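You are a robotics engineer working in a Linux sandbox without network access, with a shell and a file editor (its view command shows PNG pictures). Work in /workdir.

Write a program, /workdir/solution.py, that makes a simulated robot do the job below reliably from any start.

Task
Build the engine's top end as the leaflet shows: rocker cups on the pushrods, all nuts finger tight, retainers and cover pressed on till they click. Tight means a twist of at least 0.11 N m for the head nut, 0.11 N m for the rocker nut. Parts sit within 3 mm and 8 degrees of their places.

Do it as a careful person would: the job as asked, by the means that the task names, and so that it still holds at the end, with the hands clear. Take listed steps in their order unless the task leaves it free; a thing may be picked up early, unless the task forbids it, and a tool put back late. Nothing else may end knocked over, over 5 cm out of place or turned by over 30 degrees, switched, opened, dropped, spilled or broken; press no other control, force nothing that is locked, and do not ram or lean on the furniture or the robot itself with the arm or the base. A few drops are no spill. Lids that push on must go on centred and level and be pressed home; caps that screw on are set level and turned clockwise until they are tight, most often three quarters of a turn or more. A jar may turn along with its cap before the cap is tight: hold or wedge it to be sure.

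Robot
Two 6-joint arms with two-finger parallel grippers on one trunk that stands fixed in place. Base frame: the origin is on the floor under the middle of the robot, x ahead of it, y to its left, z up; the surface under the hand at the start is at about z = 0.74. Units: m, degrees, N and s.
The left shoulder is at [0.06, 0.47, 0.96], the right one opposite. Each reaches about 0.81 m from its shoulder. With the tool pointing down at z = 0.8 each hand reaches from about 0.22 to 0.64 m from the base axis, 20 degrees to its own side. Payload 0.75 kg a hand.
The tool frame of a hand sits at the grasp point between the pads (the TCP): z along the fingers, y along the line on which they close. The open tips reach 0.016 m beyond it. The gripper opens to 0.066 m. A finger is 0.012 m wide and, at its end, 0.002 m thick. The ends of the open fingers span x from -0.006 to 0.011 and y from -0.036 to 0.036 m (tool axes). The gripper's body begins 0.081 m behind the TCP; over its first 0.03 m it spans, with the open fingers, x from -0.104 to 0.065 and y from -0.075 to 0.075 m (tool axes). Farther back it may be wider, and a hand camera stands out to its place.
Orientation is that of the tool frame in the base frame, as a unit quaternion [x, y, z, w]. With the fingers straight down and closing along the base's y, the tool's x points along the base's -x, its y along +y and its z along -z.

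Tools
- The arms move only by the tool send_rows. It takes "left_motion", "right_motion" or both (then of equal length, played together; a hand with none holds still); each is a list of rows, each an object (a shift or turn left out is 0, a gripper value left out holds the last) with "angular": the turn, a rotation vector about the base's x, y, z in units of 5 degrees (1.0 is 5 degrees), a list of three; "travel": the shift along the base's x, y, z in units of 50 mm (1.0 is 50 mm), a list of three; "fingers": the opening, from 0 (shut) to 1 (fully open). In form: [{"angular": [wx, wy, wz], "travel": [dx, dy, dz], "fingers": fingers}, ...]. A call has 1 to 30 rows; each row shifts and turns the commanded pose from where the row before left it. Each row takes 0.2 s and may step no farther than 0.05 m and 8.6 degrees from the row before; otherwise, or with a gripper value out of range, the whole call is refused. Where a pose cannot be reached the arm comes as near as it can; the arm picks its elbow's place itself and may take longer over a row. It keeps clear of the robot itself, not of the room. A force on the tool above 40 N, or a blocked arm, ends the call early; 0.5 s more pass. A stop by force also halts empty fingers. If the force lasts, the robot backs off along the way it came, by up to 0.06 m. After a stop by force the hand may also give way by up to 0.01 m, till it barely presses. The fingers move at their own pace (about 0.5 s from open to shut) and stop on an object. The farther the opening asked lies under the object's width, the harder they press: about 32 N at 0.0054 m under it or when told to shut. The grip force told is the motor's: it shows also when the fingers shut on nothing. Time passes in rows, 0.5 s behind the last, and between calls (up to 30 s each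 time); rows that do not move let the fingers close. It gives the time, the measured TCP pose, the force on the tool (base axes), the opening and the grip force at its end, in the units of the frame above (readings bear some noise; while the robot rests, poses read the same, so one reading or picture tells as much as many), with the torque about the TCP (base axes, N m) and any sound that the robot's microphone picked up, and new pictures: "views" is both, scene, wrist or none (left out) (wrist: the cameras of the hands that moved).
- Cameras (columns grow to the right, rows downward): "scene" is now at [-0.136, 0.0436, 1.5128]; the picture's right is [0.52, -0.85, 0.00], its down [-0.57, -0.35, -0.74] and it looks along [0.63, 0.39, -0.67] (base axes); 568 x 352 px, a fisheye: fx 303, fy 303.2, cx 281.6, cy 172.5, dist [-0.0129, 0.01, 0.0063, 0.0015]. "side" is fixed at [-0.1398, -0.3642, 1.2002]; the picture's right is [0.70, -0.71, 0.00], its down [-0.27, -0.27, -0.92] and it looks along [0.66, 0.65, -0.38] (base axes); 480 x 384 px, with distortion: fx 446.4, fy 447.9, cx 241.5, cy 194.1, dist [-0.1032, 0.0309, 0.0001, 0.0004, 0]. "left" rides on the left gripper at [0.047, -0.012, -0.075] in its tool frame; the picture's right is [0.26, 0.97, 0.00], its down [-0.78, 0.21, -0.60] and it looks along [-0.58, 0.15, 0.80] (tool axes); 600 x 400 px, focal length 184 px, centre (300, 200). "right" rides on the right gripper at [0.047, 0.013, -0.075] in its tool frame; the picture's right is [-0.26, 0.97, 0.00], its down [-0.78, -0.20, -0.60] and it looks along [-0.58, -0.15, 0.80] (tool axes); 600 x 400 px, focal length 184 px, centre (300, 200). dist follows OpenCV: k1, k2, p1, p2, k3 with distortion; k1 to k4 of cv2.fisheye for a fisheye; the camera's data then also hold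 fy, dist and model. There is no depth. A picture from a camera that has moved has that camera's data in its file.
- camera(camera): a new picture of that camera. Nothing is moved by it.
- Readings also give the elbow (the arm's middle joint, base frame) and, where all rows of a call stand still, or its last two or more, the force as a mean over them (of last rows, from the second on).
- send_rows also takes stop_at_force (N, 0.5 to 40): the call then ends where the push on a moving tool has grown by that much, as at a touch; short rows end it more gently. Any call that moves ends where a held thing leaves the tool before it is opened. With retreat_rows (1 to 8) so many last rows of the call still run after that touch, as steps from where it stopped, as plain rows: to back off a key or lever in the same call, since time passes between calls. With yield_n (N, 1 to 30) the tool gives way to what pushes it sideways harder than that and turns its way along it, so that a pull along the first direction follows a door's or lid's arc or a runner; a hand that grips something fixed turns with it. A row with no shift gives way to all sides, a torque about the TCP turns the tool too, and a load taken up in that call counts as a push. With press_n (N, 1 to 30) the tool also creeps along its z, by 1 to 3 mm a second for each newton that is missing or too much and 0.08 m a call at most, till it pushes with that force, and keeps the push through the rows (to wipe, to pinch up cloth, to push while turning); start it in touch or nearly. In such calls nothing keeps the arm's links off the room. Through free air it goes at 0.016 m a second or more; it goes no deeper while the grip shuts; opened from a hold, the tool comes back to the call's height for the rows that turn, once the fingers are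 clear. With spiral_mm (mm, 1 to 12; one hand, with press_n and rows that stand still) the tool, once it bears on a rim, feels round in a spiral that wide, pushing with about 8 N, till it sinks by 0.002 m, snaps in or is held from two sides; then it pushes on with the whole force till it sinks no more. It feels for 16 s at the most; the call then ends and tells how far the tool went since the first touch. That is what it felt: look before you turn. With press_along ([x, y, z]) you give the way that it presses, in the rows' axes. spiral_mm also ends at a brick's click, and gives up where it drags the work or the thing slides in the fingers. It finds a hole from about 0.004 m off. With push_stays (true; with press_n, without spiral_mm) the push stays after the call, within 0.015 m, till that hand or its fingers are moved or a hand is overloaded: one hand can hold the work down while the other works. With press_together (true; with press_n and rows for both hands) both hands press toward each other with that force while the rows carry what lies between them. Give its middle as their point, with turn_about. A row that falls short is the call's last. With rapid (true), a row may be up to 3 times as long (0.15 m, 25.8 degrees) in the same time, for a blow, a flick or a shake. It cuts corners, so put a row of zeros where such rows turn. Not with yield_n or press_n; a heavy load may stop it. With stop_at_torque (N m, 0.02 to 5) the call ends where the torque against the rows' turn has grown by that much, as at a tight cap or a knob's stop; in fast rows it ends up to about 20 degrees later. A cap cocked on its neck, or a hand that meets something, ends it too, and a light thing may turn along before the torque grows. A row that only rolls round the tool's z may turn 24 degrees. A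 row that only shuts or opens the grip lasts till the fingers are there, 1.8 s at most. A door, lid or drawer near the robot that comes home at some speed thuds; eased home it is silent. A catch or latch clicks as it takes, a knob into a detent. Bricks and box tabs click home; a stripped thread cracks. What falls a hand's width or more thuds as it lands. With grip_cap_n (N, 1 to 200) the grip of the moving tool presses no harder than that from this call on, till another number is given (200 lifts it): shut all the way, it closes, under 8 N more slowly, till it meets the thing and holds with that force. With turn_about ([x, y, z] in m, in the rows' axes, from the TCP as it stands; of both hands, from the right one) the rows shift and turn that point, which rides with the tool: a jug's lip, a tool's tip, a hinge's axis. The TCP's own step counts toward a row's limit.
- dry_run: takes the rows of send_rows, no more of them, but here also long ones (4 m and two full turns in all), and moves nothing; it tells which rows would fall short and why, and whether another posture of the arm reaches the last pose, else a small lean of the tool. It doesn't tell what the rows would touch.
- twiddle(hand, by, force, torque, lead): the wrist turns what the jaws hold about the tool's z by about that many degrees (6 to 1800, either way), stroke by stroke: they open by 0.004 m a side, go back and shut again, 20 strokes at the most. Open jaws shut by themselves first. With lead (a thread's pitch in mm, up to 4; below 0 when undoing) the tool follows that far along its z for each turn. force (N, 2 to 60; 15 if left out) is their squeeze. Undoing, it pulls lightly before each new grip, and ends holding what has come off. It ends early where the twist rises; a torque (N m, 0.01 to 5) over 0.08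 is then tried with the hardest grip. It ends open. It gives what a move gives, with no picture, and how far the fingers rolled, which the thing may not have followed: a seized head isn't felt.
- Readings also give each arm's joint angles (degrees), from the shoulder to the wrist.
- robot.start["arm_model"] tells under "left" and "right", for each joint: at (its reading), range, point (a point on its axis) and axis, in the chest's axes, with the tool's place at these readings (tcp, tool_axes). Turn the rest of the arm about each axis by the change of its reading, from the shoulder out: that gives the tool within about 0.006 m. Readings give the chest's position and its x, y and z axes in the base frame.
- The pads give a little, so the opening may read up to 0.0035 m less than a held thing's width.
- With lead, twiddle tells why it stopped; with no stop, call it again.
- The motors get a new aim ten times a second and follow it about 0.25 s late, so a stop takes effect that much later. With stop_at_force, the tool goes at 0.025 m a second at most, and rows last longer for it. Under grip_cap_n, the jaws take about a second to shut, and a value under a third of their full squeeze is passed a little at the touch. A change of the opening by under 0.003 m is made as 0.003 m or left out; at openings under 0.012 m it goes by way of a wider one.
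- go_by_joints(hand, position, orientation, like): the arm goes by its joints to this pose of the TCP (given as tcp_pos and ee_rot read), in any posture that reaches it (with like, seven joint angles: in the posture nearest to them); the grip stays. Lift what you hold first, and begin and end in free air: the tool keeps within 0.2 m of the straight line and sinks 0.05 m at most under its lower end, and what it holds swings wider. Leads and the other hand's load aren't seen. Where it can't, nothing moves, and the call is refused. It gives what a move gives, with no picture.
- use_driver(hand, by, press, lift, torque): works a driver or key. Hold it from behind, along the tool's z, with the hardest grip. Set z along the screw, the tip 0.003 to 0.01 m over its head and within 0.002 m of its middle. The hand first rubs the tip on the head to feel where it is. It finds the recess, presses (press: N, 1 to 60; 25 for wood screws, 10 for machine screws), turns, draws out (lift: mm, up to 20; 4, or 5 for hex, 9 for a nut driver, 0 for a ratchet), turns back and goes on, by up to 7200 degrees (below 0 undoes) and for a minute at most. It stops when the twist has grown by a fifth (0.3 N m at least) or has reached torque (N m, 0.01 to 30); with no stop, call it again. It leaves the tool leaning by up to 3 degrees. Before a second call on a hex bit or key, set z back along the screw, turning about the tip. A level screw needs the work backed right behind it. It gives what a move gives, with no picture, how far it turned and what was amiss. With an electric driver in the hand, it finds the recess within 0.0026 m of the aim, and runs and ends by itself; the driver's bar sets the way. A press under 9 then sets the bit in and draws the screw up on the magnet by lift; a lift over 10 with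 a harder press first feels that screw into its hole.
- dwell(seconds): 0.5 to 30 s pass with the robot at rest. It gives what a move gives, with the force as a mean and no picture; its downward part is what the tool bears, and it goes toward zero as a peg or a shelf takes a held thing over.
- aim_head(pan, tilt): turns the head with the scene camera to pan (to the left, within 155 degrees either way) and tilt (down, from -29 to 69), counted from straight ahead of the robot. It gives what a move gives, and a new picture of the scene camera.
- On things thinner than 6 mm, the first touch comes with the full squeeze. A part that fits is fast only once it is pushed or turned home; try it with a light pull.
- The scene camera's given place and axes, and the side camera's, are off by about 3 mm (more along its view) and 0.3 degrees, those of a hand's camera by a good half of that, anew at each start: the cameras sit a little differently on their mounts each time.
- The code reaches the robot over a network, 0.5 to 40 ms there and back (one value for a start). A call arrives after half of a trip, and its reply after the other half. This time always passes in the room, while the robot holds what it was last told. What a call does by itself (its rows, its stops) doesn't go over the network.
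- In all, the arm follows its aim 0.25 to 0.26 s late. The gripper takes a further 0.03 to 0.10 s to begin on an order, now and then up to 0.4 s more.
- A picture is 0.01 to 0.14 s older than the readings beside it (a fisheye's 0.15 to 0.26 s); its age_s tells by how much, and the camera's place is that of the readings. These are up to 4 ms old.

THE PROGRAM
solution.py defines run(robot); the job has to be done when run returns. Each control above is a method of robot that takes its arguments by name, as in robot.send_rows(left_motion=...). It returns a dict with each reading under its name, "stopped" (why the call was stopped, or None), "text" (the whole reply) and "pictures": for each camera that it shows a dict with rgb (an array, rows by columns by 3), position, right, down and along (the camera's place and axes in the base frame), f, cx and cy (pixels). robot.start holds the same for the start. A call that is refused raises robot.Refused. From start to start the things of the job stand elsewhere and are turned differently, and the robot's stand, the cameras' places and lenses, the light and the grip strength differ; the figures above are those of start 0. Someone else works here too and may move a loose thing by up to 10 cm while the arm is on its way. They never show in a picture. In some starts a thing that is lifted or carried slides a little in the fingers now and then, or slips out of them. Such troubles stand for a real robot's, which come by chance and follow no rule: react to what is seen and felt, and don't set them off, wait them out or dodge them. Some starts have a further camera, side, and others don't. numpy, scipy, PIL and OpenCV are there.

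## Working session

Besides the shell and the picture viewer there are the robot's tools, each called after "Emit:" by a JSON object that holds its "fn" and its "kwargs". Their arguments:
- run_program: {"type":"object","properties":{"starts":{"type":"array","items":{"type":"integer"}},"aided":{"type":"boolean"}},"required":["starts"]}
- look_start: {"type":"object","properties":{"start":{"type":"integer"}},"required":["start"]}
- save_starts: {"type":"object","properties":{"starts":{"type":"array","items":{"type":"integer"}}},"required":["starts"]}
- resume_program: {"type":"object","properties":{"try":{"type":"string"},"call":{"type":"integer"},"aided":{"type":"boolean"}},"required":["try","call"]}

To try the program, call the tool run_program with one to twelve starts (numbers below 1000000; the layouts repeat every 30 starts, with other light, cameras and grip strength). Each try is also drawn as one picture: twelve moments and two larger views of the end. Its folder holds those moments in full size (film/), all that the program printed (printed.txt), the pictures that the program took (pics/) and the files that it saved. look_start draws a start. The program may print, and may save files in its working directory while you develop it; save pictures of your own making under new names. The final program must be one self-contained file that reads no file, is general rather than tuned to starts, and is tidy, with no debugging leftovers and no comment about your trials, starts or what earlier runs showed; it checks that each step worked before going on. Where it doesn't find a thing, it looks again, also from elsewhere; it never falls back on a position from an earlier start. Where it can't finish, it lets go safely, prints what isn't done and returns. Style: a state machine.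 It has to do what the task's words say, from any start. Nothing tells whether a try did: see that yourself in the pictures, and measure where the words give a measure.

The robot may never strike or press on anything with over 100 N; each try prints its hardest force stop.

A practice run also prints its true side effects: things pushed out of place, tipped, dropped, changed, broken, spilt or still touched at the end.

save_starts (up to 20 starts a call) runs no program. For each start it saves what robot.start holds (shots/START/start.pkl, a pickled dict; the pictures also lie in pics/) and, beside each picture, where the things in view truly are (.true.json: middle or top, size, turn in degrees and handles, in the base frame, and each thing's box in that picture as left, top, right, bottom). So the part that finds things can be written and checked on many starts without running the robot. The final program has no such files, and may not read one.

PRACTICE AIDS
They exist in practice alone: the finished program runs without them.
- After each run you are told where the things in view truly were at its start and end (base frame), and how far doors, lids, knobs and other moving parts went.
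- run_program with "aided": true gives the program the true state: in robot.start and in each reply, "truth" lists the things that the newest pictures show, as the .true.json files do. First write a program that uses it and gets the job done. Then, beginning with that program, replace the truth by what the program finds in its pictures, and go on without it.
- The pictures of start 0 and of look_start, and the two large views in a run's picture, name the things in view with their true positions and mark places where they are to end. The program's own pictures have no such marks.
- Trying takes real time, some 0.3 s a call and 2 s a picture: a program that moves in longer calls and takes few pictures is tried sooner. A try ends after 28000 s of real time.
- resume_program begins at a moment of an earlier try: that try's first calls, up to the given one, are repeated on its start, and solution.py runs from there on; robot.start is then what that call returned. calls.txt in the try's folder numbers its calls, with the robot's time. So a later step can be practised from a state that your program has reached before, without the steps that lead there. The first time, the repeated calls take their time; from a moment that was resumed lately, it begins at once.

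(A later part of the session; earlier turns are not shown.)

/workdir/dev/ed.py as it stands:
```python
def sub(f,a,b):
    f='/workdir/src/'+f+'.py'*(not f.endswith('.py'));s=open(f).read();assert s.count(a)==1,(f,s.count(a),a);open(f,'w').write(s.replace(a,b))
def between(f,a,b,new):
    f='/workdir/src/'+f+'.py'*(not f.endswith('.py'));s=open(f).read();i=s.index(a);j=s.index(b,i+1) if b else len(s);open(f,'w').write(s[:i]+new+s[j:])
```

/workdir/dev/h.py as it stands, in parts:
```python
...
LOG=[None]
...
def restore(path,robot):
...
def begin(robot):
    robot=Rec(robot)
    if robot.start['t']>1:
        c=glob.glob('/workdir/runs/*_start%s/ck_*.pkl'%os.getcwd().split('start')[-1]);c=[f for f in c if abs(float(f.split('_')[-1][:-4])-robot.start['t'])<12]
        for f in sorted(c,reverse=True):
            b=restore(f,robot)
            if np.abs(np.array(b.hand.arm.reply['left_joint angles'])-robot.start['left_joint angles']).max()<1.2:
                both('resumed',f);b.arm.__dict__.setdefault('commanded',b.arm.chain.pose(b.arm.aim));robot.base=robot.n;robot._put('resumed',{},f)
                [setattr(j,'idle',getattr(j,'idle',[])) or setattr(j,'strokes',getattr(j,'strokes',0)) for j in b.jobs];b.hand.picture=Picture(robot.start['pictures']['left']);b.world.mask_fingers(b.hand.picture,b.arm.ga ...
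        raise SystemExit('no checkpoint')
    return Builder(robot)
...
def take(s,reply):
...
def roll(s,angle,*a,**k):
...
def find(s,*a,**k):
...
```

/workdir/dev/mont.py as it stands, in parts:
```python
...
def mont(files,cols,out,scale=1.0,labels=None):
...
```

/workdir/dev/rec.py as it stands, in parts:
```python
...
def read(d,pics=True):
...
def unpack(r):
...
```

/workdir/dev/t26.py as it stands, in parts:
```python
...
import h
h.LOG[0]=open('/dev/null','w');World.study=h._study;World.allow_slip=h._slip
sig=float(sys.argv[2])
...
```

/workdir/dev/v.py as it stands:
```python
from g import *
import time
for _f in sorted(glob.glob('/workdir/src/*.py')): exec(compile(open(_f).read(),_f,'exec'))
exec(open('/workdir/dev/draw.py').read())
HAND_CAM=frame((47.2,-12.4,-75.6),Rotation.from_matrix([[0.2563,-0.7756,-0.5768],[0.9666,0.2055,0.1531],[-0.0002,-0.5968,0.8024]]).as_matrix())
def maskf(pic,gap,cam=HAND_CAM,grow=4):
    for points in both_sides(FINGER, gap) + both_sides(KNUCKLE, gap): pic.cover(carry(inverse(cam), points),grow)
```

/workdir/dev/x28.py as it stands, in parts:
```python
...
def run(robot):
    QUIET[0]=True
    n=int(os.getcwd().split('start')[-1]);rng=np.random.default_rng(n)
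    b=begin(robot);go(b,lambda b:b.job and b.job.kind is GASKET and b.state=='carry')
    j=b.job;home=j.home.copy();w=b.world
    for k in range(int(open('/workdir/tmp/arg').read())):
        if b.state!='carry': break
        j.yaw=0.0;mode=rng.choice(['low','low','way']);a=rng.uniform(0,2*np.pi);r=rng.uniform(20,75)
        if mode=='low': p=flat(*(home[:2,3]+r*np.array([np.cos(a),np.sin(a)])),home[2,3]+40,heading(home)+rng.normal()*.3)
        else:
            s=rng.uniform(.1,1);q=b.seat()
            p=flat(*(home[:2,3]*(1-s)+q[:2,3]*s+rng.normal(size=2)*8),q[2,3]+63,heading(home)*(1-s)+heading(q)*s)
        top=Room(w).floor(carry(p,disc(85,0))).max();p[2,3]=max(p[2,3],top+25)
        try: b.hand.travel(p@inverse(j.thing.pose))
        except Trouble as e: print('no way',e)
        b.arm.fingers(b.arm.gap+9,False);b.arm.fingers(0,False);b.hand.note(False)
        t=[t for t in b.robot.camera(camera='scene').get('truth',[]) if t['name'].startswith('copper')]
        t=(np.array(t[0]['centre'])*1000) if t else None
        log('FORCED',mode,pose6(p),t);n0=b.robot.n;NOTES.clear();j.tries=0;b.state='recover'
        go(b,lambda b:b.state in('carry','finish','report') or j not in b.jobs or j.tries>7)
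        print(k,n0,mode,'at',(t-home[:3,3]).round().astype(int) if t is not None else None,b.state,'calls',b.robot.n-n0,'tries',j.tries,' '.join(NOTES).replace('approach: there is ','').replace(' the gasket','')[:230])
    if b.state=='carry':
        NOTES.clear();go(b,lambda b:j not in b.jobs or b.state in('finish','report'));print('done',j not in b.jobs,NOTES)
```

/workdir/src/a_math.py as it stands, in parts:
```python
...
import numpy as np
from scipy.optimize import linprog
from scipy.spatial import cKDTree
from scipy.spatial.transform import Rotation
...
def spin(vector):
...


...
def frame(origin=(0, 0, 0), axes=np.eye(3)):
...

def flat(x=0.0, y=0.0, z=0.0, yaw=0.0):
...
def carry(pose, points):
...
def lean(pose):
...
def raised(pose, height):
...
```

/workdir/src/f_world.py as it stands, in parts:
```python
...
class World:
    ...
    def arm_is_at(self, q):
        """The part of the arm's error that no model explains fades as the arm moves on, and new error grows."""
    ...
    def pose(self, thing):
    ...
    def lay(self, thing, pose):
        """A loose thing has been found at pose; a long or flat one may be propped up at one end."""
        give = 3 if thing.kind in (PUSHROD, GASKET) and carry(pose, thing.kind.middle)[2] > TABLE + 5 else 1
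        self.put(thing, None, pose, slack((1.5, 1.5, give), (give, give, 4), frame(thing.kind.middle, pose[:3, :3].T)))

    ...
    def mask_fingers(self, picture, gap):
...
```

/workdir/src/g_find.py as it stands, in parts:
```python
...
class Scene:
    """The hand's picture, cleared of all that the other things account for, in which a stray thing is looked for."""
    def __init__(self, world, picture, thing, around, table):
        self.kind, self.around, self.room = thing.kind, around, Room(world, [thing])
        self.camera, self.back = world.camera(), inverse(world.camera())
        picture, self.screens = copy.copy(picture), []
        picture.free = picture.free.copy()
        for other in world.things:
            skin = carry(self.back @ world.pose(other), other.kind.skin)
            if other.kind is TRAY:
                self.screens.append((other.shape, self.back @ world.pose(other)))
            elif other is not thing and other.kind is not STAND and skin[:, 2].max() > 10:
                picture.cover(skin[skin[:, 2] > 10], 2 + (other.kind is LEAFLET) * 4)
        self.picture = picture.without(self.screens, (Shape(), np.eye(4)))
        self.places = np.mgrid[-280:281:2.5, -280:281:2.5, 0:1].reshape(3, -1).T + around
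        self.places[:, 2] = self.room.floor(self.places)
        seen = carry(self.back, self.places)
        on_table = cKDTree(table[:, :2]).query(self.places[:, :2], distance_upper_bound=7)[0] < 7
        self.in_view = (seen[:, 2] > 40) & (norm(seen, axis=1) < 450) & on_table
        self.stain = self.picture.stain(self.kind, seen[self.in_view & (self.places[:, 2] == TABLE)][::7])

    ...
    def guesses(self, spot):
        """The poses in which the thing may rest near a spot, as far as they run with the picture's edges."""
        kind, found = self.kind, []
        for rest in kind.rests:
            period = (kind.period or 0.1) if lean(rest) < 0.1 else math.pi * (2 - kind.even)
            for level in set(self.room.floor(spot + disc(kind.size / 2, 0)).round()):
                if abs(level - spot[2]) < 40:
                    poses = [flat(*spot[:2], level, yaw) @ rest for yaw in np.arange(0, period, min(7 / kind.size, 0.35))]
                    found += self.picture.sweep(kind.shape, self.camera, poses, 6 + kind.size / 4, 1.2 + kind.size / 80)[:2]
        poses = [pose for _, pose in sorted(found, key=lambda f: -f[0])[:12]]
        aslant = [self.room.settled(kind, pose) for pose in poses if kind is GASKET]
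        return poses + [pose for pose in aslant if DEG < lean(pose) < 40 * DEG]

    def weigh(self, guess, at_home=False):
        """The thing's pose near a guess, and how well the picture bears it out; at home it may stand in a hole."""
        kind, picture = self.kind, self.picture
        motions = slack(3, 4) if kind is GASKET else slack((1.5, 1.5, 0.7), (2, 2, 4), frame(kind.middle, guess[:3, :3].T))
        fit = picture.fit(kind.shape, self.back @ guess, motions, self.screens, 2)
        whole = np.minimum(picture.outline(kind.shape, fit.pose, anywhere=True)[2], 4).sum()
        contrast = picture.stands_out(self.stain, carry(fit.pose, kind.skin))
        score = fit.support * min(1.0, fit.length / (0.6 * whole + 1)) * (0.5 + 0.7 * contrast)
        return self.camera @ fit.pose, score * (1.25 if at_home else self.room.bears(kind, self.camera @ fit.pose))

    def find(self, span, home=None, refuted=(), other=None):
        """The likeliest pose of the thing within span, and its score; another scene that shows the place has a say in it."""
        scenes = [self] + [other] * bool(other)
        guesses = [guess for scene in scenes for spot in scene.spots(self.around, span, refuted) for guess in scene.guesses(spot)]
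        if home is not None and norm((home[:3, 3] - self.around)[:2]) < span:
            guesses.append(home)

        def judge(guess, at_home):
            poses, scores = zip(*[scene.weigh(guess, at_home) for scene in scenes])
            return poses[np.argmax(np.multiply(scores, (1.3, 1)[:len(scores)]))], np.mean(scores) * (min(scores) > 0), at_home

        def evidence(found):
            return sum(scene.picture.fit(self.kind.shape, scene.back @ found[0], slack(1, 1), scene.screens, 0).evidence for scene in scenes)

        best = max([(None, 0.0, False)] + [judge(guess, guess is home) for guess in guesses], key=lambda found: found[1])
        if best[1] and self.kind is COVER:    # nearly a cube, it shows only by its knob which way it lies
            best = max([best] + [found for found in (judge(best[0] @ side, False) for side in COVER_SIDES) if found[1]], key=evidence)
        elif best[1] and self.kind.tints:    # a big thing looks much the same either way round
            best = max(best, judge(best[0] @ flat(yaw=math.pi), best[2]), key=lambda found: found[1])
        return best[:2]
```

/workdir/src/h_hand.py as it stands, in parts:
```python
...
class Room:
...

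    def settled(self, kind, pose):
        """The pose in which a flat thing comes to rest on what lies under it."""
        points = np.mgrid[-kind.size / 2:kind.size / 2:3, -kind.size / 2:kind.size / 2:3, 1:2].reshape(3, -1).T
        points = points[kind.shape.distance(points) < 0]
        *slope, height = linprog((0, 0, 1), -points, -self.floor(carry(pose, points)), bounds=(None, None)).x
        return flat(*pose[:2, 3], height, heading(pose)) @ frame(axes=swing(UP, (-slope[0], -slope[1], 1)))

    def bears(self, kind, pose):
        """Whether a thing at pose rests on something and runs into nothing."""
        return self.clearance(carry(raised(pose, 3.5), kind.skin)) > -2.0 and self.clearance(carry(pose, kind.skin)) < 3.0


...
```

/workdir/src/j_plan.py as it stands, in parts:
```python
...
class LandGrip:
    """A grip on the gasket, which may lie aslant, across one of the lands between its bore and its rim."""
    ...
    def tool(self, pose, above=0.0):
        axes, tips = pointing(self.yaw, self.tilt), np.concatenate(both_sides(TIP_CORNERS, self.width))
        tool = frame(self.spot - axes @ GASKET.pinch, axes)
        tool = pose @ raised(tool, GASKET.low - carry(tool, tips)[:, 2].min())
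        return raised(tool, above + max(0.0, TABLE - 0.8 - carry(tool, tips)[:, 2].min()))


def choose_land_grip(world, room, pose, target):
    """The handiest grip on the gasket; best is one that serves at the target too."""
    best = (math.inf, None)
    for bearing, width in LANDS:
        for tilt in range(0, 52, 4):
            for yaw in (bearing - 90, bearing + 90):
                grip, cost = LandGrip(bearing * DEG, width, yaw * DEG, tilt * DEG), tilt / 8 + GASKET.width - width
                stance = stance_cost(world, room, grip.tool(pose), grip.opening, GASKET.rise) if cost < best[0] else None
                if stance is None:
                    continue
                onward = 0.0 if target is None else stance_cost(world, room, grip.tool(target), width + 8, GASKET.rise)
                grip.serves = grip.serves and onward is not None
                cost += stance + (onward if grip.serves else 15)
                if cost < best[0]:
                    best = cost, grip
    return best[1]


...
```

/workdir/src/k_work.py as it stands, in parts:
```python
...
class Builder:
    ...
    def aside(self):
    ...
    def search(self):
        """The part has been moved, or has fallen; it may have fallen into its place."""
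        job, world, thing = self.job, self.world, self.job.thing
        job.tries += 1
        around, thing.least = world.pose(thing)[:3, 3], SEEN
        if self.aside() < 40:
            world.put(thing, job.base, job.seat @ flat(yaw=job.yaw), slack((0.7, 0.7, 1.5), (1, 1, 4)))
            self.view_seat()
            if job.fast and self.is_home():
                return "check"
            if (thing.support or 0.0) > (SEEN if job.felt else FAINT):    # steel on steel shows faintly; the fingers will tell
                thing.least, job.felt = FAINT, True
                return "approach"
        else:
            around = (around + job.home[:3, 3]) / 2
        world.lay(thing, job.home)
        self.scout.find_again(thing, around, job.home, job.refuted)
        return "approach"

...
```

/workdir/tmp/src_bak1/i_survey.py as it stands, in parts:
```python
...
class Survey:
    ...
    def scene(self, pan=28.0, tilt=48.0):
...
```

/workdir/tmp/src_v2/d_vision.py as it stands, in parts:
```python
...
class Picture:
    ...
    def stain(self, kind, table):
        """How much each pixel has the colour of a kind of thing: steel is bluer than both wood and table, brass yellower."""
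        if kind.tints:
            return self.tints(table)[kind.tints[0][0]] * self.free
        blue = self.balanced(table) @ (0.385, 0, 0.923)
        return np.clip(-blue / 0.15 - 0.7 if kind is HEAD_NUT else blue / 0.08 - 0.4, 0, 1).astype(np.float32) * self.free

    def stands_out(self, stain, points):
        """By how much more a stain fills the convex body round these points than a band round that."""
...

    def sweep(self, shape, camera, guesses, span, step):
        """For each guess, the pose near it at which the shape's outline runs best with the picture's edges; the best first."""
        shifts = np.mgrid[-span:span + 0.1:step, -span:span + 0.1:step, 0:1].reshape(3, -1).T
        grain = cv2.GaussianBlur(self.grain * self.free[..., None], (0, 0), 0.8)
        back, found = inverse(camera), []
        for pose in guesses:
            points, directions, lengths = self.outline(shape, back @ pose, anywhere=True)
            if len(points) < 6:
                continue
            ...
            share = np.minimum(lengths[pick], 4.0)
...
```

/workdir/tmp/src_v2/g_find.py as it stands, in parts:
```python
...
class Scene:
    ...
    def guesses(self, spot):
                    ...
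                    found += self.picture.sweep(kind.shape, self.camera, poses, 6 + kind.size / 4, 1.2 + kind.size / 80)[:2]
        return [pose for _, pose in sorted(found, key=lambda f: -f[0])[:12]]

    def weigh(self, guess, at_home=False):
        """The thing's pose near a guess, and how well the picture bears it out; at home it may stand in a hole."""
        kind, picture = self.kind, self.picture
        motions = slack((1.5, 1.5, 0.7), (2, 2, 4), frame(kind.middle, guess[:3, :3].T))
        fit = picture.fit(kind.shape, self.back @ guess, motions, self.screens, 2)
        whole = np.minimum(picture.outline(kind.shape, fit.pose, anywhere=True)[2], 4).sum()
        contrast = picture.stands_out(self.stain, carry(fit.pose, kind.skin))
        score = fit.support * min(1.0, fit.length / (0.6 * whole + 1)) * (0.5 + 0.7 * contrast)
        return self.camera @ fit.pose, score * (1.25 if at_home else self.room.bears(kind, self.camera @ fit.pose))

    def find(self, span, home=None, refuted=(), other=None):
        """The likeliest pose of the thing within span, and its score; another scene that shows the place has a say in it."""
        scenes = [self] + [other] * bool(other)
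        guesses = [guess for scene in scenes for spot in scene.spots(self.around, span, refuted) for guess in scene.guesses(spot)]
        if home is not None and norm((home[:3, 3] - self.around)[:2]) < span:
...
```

View /workdir/tmp/m.png

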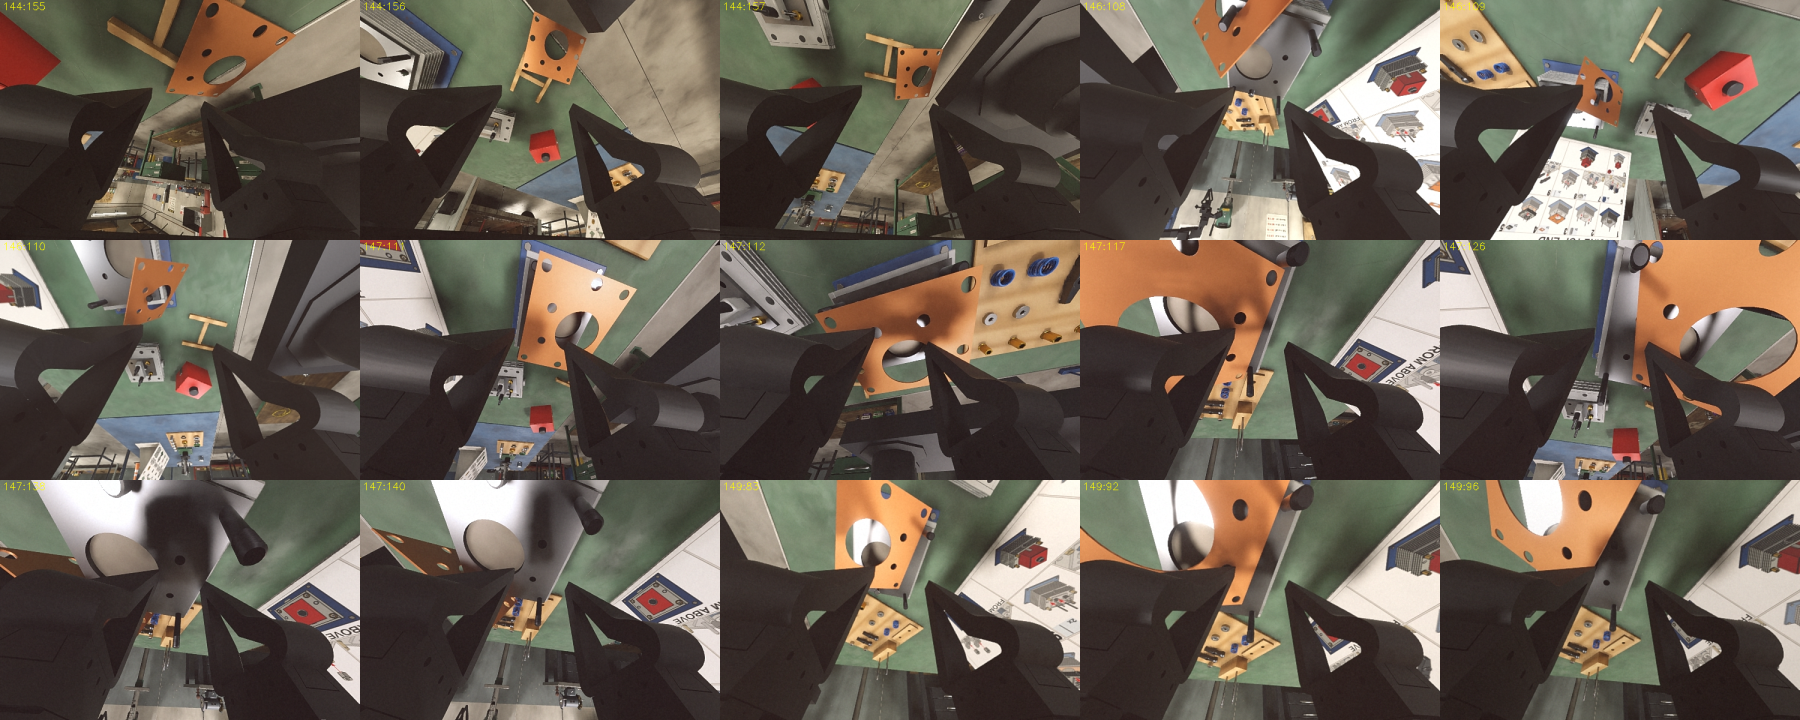

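```bash
cd /workdir; sed -n 1,62p src/d_vision.py | cut -c1-170; grep -n -A12 "def without" src/d_vision.py
```

```text
# ------------------------------------------------------------------ seeing


# Log ratios against the table: red to green, brightness, blue to green; and how much they scatter.
TINTS = {
    "table": ((0.0, -0.1, 0.0), (0.06, 0.35, 0.05)),
    "copper": ((0.5, 0.0, -0.25), (0.12, 0.3, 0.09)),
    "metal": ((0.11, 0.1, 0.14), (0.07, 0.3, 0.05)),
    "wood": ((0.24, 0.38, -0.13), (0.08, 0.25, 0.07)),
    "red": ((1.0, -0.6, 0.06), (0.25, 0.4, 0.12)),
    "blue": ((-0.12, -0.25, 0.44), (0.13, 0.35, 0.12)),
    "paper": ((0.07, 0.65, 0.16), (0.07, 0.13, 0.06)),
    "dark": ((0.2, -0.9, 0.16), (0.1, 0.3, 0.07)),
}


def sample(image, where):
    """Values of an image at an array of (column, row) places."""
    grid = np.ascontiguousarray(where, np.float32).reshape(len(where), -1, 2)
    values = cv2.remap(image, grid, None, cv2.INTER_LINEAR, borderMode=cv2.BORDER_CONSTANT)
    return values.reshape(where.shape[:-1] + image.shape[2:])


class Fit:
    """Where a shape was found: its pose in the camera's frame, and how well it fits."""

    def __init__(self, pose, offset, spread, support, length):
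        self.pose = pose
        self.offset = offset      # from the guess, in sigmas
        self.spread = spread      # covariance of the offset
        self.support = support    # share of the visible outline that the picture bears out
        self.length = length      # of the visible outline, in pixels
        self.evidence = (support - 0.25) * length


class Picture:
    def __init__(self, data):
        self.rgb = np.asarray(data["rgb"])
        self.focal = np.array([data["f"], data.get("fy", data["f"])], float)
        self.centre = np.array([data["cx"], data["cy"]], float) - 0.5
        self.fisheye = np.array(data["dist"], float) if data.get("model") == "fisheye" else None
        axes = Rotation.from_matrix(np.array([data["right"], data["down"], data["along"]]).T).as_matrix()
        self.pose = frame(np.array(data["position"]) * 1000, axes)
        self.free = np.zeros(self.rgb.shape[:2], np.uint8)
        self.free[2:-2, 2:-2] = 1
        self.colour = cv2.GaussianBlur(self.rgb.astype(np.float32), (0, 0), 0.6)
        self.du = cv2.Scharr(self.colour, cv2.CV_32F, 1, 0, scale=1 / 32)
        self.dv = cv2.Scharr(self.colour, cv2.CV_32F, 0, 1, scale=1 / 32)
        uu, vv, uv = (self.du ** 2).sum(2), (self.dv ** 2).sum(2), (self.du * self.dv).sum(2)
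        self.faint = max(3.0, 2.5 * float(np.sqrt(np.percentile(uu + vv, 40))))
        self.grain = np.dstack([uu - vv, 2 * uv]) / (uu + vv + 4 * self.faint ** 2)[..., None]

    def project(self, points):
        z = np.maximum(points[..., 2:], 1.0)
        xy = points[..., :2] / z
        if self.fisheye is not None:
            r = np.maximum(norm(xy, axis=-1, keepdims=True), 1e-9)
            t = np.arctan(r)
            xy = xy / r * t * np.polyval(np.r_[self.fisheye[::-1], 1], t * t)
        return xy * self.focal + self.centre

73:    def without(self, shapes, screen):
74-        """The picture with the edges wiped out that belong to these shapes at their poses, but for those behind a screen."""
75-        keep, other = np.ones(self.free.shape, np.uint8), copy.copy(self)
76-        for shape, pose in shapes:
77-            points, directions, _ = self.outline(shape, pose, [screen] + [pair for pair in shapes if pair[0] is not shape])
78-            ends = [np.round(8 * self.project(carry(pose, points + way * directions))) for way in (-1.2, 1.2)]
79-            cv2.polylines(keep, np.stack(ends, 1).astype(np.int32), False, 0, 2, shift=3)
80-        other.du, other.dv, other.grain = (layer * keep[..., None] for layer in (self.du, self.dv, self.grain))
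81-        return other
82-
83-    def outline(self, shape, pose, screens=(), anywhere=False):
84-        """The visible contour points of a shape at pose: their places, their directions, and their pixel lengths."""
85-        eye = inverse(pose)[:3, 3]
```

```bash
cd /workdir/dev; python3 - <<'E'
from ed import *
sub('a_math',"from scipy.optimize import linprog\n","")
between('h_hand','    def settled(self','    def bears(self','')
sub('g_find','''        poses = [pose for _, pose in sorted(found, key=lambda f: -f[0])[:12]]
        aslant = [self.room.settled(kind, pose) for pose in poses if kind is GASKET]
        return poses + [pose for pose in aslant if DEG < lean(pose) < 40 * DEG]
''','''        return [pose for _, pose in sorted(found, key=lambda f: -f[0])[:12]]

    def sheets(self):
        """The poses, at any slant, in which the gasket has the corners of a patch of copper."""
        copper = cv2.morphologyEx((self.stain > 0.5).astype(np.uint8), cv2.MORPH_OPEN, np.ones((3, 3), np.uint8))
        rim, poses = np.array([(-62.0, 52, 0), (62, 52, 0), (62, -52, 0), (-62, -52, 0)]), []
        for patch in sorted(cv2.findContours(copper, cv2.RETR_EXTERNAL, cv2.CHAIN_APPROX_SIMPLE)[0], key=cv2.contourArea)[-2:]:
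            corners = (cv2.convexHull(patch)[:, 0] - self.picture.centre) / self.picture.focal
            while len(corners) > 4:
                sides = np.stack([np.roll(corners, way, 0) - corners for way in (1, -1)], 1)
                corners = np.delete(corners, abs(np.linalg.det(sides)).argmin(), 0)
            for first in range(4 * (len(corners) == 4 and cv2.contourArea(patch) > 400)):
                _, turns, shifts, _ = cv2.solvePnPGeneric(rim, np.roll(corners, first, 0), np.eye(3), None, flags=cv2.SOLVEPNP_IPPE)
                poses += [self.camera @ frame(shift[:, 0], spin(turn[:, 0])) @ flat(z=-2) for turn, shift in zip(turns, shifts)]
        return [pose for pose in poses if lean(pose) < 80 * DEG and TABLE - 25 < pose[2, 3] < TABLE + 160]
''')
sub('g_find','''            skin = carry(self.back @ world.pose(other), other.kind.skin)
            if other.kind is TRAY:''','''            skin = carry(self.back @ world.pose(other), other.kind.skin)
            if self.kind is GASKET and other.kind is not LEAFLET:    # it may lie on anything, and its colour tells it apart
                continue
            if other.kind is TRAY:''')
sub('g_find','''        return self.camera @ fit.pose, score * (1.25 if at_home else self.room.bears(kind, self.camera @ fit.pose))''',
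'''        likely = contrast > 0.25 if kind is GASKET else 1.25 if at_home else self.room.bears(kind, self.camera @ fit.pose)
        return self.camera @ fit.pose, score * likely''')
sub('g_find','''        if home is not None and norm(''','''        if self.kind is GASKET:
            guesses += [guess for scene in scenes for guess in scene.sheets()]
        if home is not None and norm(''')
sub('k_work','''        if self.aside() < 40:
''','''        if self.aside() < 40 and job.kind is not GASKET:    # the bare deck has the gasket's outline
''')
sub('j_plan','''        tool = pose @ raised(tool, GASKET.low - carry(tool, tips)[:, 2].min())
        return raised(tool, above + max(0.0, TABLE - 0.8 - carry(tool, tips)[:, 2].min()))''',
'''        tool = pose @ raised(tool, GASKET.low - carry(tool, tips)[:, 2].min())
        return frame(above * pose[:3, 2]) @ raised(tool, max(0.0, TABLE - 0.8 - carry(tool, tips)[:, 2].min()))''')
sub('j_plan','''        for tilt in range(0, 52, 4):
            for yaw in (bearing - 90, bearing + 90):
                grip, cost = LandGrip(bearing * DEG, width, yaw * DEG, tilt * DEG), tilt / 8 +''','''        for tilt in range(-48 * (lean(pose) > 20 * DEG), 52, 4):
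            for yaw in (bearing - 90, bearing + 90):
                grip, cost = LandGrip(bearing * DEG, width, yaw * DEG, tilt * DEG), abs(tilt) / 8 +''')
sub('f_world',"give = 3 if thing.kind in (PUSHROD, GASKET) and","give = 3 if thing.kind in (PUSHROD, GASKET) and")
E
cat > t30.py <<'E'
from h import *
import h
for d,n0 in(('144',155),('146',108),('147',111),('149',83),('150',87),('150',134),('150',61),('144',100)):
    C=read('/workdir/runs/074_start'+d);fs=[f for f in sorted(glob.glob('/workdir/runs/074_start%s/ck_*'%d)) if int(f.split('ck_')[1][:4])>=n0-1]
    class R: pass
    r=R();b=restore(fs[0],r);w=b.world;th=b.job.thing;out=[];LOG[0]=open('/dev/null','w')
    for n in range(r.n,r.n+5):
        c=C[n][2]
        if not isinstance(c,dict) or 'left' not in c['pictures']: continue
        w.arm_is_at(np.radians(c['left_joint angles'][:2]+c['left_joint angles'][3:]) if len(c['left_joint angles'])==7 and 0 else (b.arm.take(unpack(c)),b.arm.q)[1])
        pic=Picture(unpack(c)['pictures']['left']);w.mask_fingers(pic,b.arm.gap)
        t0=time.time();s=Scene(w,pic,th,np.r_[w.pose(th)[:2,3],750],b.scout.table);p,sc=s.find(270,b.job.home)
        sh=max([s.weigh(g)[1] for g in s.sheets()],default=0)
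        out.append('%d: %.2f sh %.2f '%(n,sc,sh)+('%s l%.0f c%.2f'%(p[:3,3].round(),lean(p)/DEG,s.picture.stands_out(s.stain,carry(s.back@p,GASKET.skin))) if p is not None else '')+' %.0fs'%(time.time()-t0))
    print(d,' | '.join(out))
E
python3 t30.py 2>&1 | tail -12
```

```text
Traceback (most recent call last):
  File "/workdir/dev/t30.py", line 10, in <module>
    w.arm_is_at(np.radians(c['left_joint angles'][:2]+c['left_joint angles'][3:]) if len(c['left_joint angles'])==7 and 0 else (b.arm.take(unpack(c)),b.arm.q)[1])
                                                                                                                                ~~~~~~~~~~^^^^^^^^^^^
  File "/workdir/dev/h.py", line 74, in take
    e=extra(reply) if 'text' in reply and reply is not s.robot.start else ''
                                                       ^^^^^^^^^^^^^
AttributeError: 'R' object has no attribute 'start'
```

```bash
cd /workdir/dev; sed -i 's/class R: pass/class R: start=None/' t30.py; python3 t30.py 2>&1 | tail -12
```

```text
144 155: 0.58 sh 0.10 [241. 584. 749.] l18 c0.70 4s | 156: 0.85 sh 0.85 [240. 584. 748.] l19 c0.62 4s | 157: 0.87 sh 0.87 [241. 584. 748.] l19 c0.67 4s | 159: 0.82 sh 0.64 [240. 585. 748.] l18 c0.59 5s
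146 108: 0.31 sh 0.31 [392. 367. 774.] l65 c0.61 6s | 109: 0.73 sh 0.73 [418. 405. 813.] l63 c0.62 10s | 110: 0.70 sh 0.70 [419. 404. 813.] l63 c0.74 8s | 112: 0.77 sh 0.77 [420. 406. 814.] l63 c0.68 10s
147 111: 0.32 sh 0.00 [451. 381. 809.] l2 c0.53 8s | 112: 0.32 sh 0.19 [446. 310. 809.] l4 c0.55 13s | 114: 0.35 sh 0.00 [453. 337. 809.] l8 c0.49 12s | 115: 0.33 sh 0.00 [453. 338. 810.] l9 c0.47 9s
149 83: 0.55 sh 0.36 [437. 368. 845.] l27 c0.66 7s | 85: 0.79 sh 0.79 [438. 367. 845.] l28 c0.61 8s | 87: 0.33 sh 0.13 [449. 343. 819.] l1 c0.27 8s
150 87: 0.65 sh 0.00 [333. 474. 751.] l12 c0.28 6s | 88: 0.00 sh 0.00  2s | 89: 0.00 sh 0.00  3s | 91: 0.00 sh 0.00  7s
150 134: 0.80 sh 0.00 [301. 478. 751.] l12 c0.52 5s | 136: 0.00 sh 0.00  5s | 137: 0.00 sh 0.00  5s
150 61: 0.87 sh 0.87 [397. 499. 748.] l9 c0.62 9s | 62: 0.90 sh 0.89 [398. 498. 748.] l8 c0.70 10s | 63: 0.89 sh 0.89 [399. 497. 748.] l9 c0.64 10s | 64: 0.89 sh 0.20 [398. 498. 748.] l9 c0.65 6s | 65: 0.84 sh 0.23 [398. 498. 748.] l9 c0.59 7s
144 100: 0.92 sh 0.27 [370. 610. 753.] l12 c0.71 9s | 101: 0.89 sh 0.38 [369. 610. 753.] l12 c0.64 10s | 102: 0.92 sh 0.29 [370. 611. 753.] l12 c0.68 9s | 103: 0.83 sh 0.14 [369. 610. 752.] l12 c0.57 7s | 104: 0.84 sh 0.00 [369. 610. 753.] l12 c0.57 8s
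```

```bash
cd /workdir/dev; cat > t31.py <<'E'
from h import *
from mont import mont
ims=[];lab=[]
for d,n0,ns in(('150',87,(87,88,91)),('150',134,(134,136,137)),('147',111,(111,112))):
    C=read('/workdir/runs/074_start'+d);fs=[f for f in sorted(glob.glob('/workdir/runs/074_start%s/ck_*'%d)) if int(f.split('ck_')[1][:4])>=n0-1]
    class R: start=None
    r=R();b=restore(fs[0],r);w=b.world;th=b.job.thing;LOG[0]=open('/dev/null','w')
    for n in ns:
        c=unpack(C[n][2]);b.arm.take(c);w.arm_is_at(b.arm.q)
        pic=Picture(c['pictures']['left']);w.mask_fingers(pic,b.arm.gap)
        s=Scene(w,pic,th,np.r_[w.pose(th)[:2,3],750],b.scout.table)
        ims+=[pic.rgb[:,:,::-1].copy(),np.dstack([(s.stain*255).astype(np.uint8)]*3)];lab+=[d+':%d'%n,'']
mont(ims,6,'/workdir/tmp/m.png',0.45,lab)
E
python3 t31.py
```

```text
(no output)
```

View /workdir/tmp/m.png

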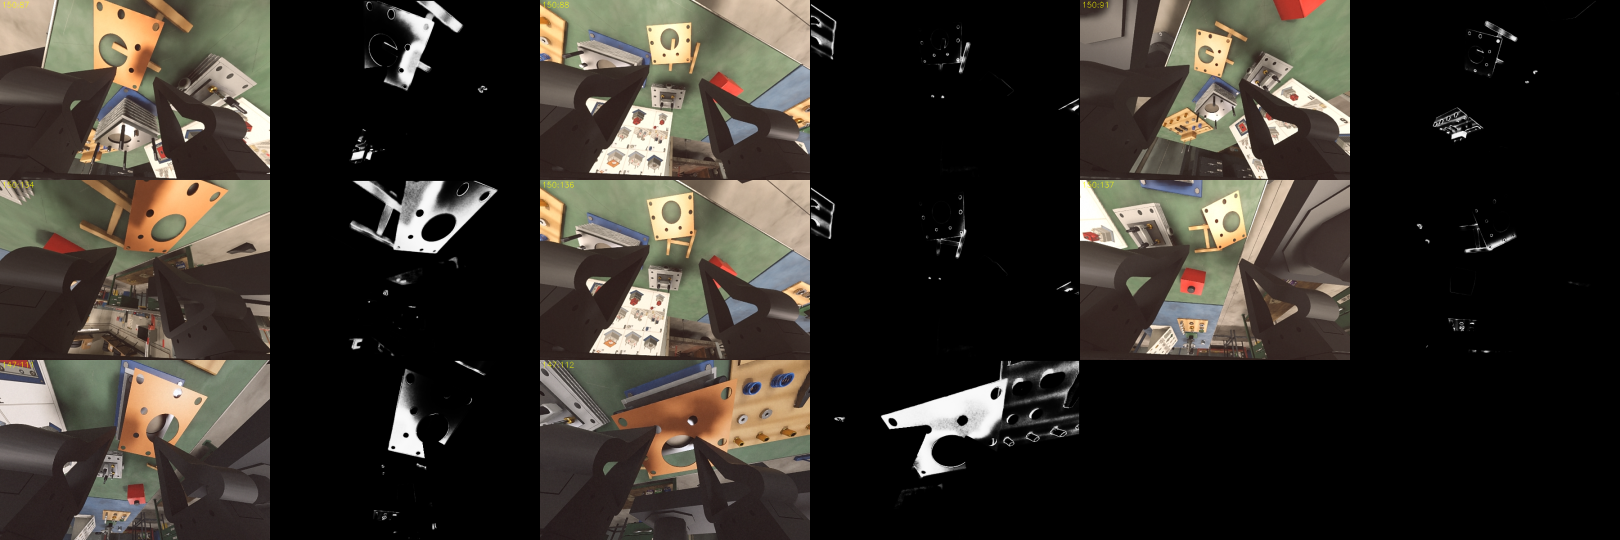

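```bash
cd /workdir/dev; python3 - <<'E'
from ed import *
sub('d_vision','''        if kind.tints:
            return self.tints(table)[kind.tints[0][0]] * self.free
''','''        if kind.tints:
            tints = self.tints(table)
            return (tints[kind.tints[0][0]] + tints["wood"] * (kind is GASKET)) * self.free    # where copper shines, it is as pale as wood
''')
between('g_find','    def sheets(self):','    def weigh(self','''    def sheets(self):
        """The poses, at any slant, in which the gasket has the outline of a patch of its colour."""
        rim, poses = np.array([(-62.0, 52, 0), (62, 52, 0), (62, -52, 0), (-62, -52, 0)]), []
        for corners in self.picture.quadrangles(self.stain > 0.5):
            for first in range(4):
                _, turns, shifts, _ = cv2.solvePnPGeneric(rim, np.roll(corners, first, 0), np.eye(3), None, flags=cv2.SOLVEPNP_IPPE)
                poses += [self.camera @ frame(shift[:, 0], spin(turn[:, 0])) @ flat(z=-2) for turn, shift in zip(turns, shifts)]
        return [pose for pose in poses if lean(pose) < 80 * DEG and TABLE - 25 < pose[2, 3] < TABLE + 160]

''')
sub('d_vision','''    def sweep(self,''','''    def quadrangles(self, mask):
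        """The biggest patches of a mask, shorn of thin limbs: the rays along which their four longest sides meet."""
        patches = cv2.findContours(mask.astype(np.uint8), cv2.RETR_EXTERNAL, cv2.CHAIN_APPROX_SIMPLE)[0]
        for patch in sorted(patches, key=cv2.contourArea)[-3:]:
            brush = cv2.getStructuringElement(cv2.MORPH_ELLIPSE, (int(math.sqrt(cv2.contourArea(patch)) / 4) | 1,) * 2)
            body = cv2.morphologyEx(cv2.fillPoly(np.zeros_like(self.free), [patch], 1), cv2.MORPH_OPEN, brush)
            hull = cv2.approxPolyDP(cv2.convexHull(cv2.findNonZero(body)), 1.5, True)[:, 0] if body.sum() > 400 else []
            if len(hull) >= 4:
                rays = np.c_[(hull - self.centre) / self.focal, np.ones(len(hull))]
                sides = np.cross(rays, np.roll(rays, 1, 0))
                sides = sides[np.sort(norm(sides[:, :2], axis=1).argsort()[-4:])]
                corners = np.cross(sides, np.roll(sides, 1, 0))
                if (abs(corners[:, :2]) < 3 * abs(corners[:, 2:])).all():
                    yield corners[:, :2] / corners[:, 2:]

    def sweep(self,''')
sub('g_find','''            if self.kind is GASKET and other.kind is not LEAFLET:    # it may lie on anything, and its colour tells it apart
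                continue
            if other.kind is TRAY:''','''            if self.kind is GASKET and other.kind not in (TRAY, LEAFLET):    # it may lie on them, and its colour tells it apart
                continue
            if other.kind is TRAY and self.kind is not GASKET:''')
E
python3 t30.py 2>&1 | tail -12
```

```text
144 155: 0.79 sh 0.32 [241. 584. 749.] l18 c0.69 7s | 156: 0.83 sh 0.27 [240. 584. 748.] l19 c0.58 4s | 157: 0.82 sh 0.44 [241. 584. 747.] l18 c0.59 6s | 159: 0.83 sh 0.28 [240. 585. 748.] l18 c0.61 4s
146 108: 0.70 sh 0.70 [431. 374. 838.] l78 c0.37 5s | 109: 0.38 sh 0.38 [314. 512. 742.] l84 c0.28 8s | 110: 0.69 sh 0.69 [419. 404. 817.] l63 c0.72 9s | 112: 0.77 sh 0.77 [420. 406. 814.] l63 c0.69 9s
147 111: 0.49 sh 0.49 [464. 734. 887.] l1 c0.69 9s | 112: 0.33 sh 0.32 [448. 340. 854.] l10 c0.54 11s | 114: 0.40 sh 0.33 [452. 337. 809.] l8 c0.56 8s | 115: 0.33 sh 0.00 [453. 338. 810.] l9 c0.53 8s
149 83: 0.34 sh 0.12 [434. 371. 833.] l15 c0.52 7s | 85: 0.38 sh 0.25 [425. 356. 822.] l23 c0.49 8s | 87: 0.33 sh 0.00 [449. 343. 819.] l1 c0.27 9s
150 87: 0.95 sh 0.19 [333. 474. 751.] l12 c0.74 7s | 88: 0.75 sh 0.48 [333. 473. 752.] l12 c0.43 7s | 89: 0.65 sh 0.38 [334. 472. 752.] l12 c0.27 5s | 91: 0.93 sh 0.93 [333. 474. 753.] l12 c0.72 9s
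150 134: 0.91 sh 0.39 [301. 478. 751.] l12 c0.69 10s | 136: 0.22 sh 0.19 [329. 494. 757.] l8 c0.34 9s | 137: 0.19 sh 0.19 [316. 496. 861.] l62 c0.52 8s
150 61: 0.94 sh 0.94 [397. 499. 748.] l9 c0.73 11s | 62: 0.93 sh 0.30 [398. 498. 749.] l9 c0.74 9s | 63: 0.96 sh 0.38 [399. 497. 748.] l9 c0.75 9s | 64: 0.92 sh 0.00 [398. 498. 748.] l9 c0.69 8s | 65: 0.91 sh 0.26 [398. 498. 748.] l9 c0.70 9s
144 100: 0.90 sh 0.36 [370. 610. 753.] l12 c0.68 9s | 101: 0.89 sh 0.30 [368. 610. 753.] l12 c0.63 10s | 102: 0.90 sh 0.90 [370. 611. 753.] l12 c0.65 10s | 103: 0.83 sh 0.17 [369. 610. 752.] l12 c0.56 8s | 104: 0.83 sh 0.12 [369. 610. 753.] l12 c0.56 10s
```

```bash
cd /workdir/dev; python3 - <<'E'
from ed import *
sub('d_vision','''tints["wood"] * (kind is GASKET)) * self.free    # where copper shines, it is as pale as wood''','''0.7 * tints["wood"] * (kind is GASKET)) * self.free    # shining copper is as pale as wood''')
sub('g_find','''    def sheets(self):''','''    def sheets(self, span):''')
sub('g_find','''        for corners in self.picture.quadrangles(self.stain > 0.5):''','''        for corners in [corners for level in (0.4, 0.8) for corners in self.picture.quadrangles(self.stain > level)]:''')
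sub('g_find','''        return [pose for pose in poses if lean(pose) < 80 * DEG and TABLE - 25 < pose[2, 3] < TABLE + 160]''',
'''        return [pose for pose in poses if lean(pose) < 80 * DEG and TABLE - 25 < pose[2, 3] < TABLE + 140 and norm((pose[:3, 3] - self.around)[:2]) < span]''')
sub('g_find','scene.sheets()]','scene.sheets(span)]')
sub('g_find','contrast > 0.25 if','contrast > 0.2 if')
E
sed -i 's/s.sheets()/s.sheets(270)/' t30.py; python3 t30.py 2>&1 | tail -12 | sed 's/ [0-9]*s / /g'; sed -i 's/p=flat(\*(home\[:2,3\]+r\*np.array(\[np.cos(a),np.sin(a)\])),/p=flat(*np.maximum(home[:2,3]+r*np.array([np.cos(a),np.sin(a)]),(275,0)),/; s/rng.choice(\[.low.,.low.,.way.\])/rng.choice(["low","way"])/' x28.py; grep -c "np.maximum" x28.py
```

```text
144 155: 0.79 sh 0.20 [241. 584. 749.] l18 c0.69 | 156: 0.83 sh 0.28 [240. 584. 748.] l18 c0.59 | 157: 0.83 sh 0.17 [241. 584. 747.] l18 c0.62 | 159: 0.83 sh 0.28 [240. 585. 748.] l18 c0.60 5s
146 108: 0.70 sh 0.70 [431. 374. 838.] l78 c0.38 | 109: 0.74 sh 0.74 [419. 405. 813.] l63 c0.64 | 110: 0.73 sh 0.73 [418. 404. 815.] l64 c0.74 | 112: 0.76 sh 0.76 [420. 406. 814.] l63 c0.69 9s
147 111: 0.37 sh 0.21 [439. 327. 837.] l0 c0.44 | 112: 0.34 sh 0.32 [448. 340. 854.] l10 c0.56 | 114: 0.40 sh 0.33 [452. 337. 809.] l8 c0.56 | 115: 0.35 sh 0.35 [493. 386. 873.] l84 c0.44 9s
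149 83: 0.25 sh 0.20 [425. 385. 826.] l12 c0.43 | 85: 0.37 sh 0.00 [423. 356. 823.] l18 c0.47 | 87: 0.33 sh 0.00 [449. 343. 819.] l1 c0.27 9s
150 87: 0.86 sh 0.24 [333. 474. 751.] l12 c0.60 | 88: 0.66 sh 0.00 [333. 473. 752.] l12 c0.30 | 89: 0.25 sh 0.25 [315. 514. 753.] l57 c0.42 | 91: 0.79 sh 0.79 [333. 474. 753.] l12 c0.51 9s
150 134: 0.88 sh 0.26 [301. 478. 751.] l12 c0.64 | 136: 0.00 sh 0.00  | 137: 0.40 sh 0.40 [311. 514. 839.] l68 c0.24 8s
150 61: 0.92 sh 0.92 [397. 499. 748.] l9 c0.70 | 62: 0.92 sh 0.92 [398. 498. 749.] l9 c0.73 | 63: 0.94 sh 0.94 [399. 497. 748.] l9 c0.72 | 64: 0.91 sh 0.91 [398. 498. 748.] l9 c0.68 | 65: 0.89 sh 0.00 [398. 498. 748.] l9 c0.67 8s
144 100: 0.91 sh 0.37 [370. 610. 753.] l12 c0.69 | 101: 0.89 sh 0.88 [369. 610. 753.] l12 c0.64 | 102: 0.91 sh 0.91 [370. 611. 753.] l12 c0.66 | 103: 0.83 sh 0.17 [369. 610. 752.] l12 c0.56 | 104: 0.83 sh 0.23 [369. 610. 753.] l12 c0.57 9s
1
```

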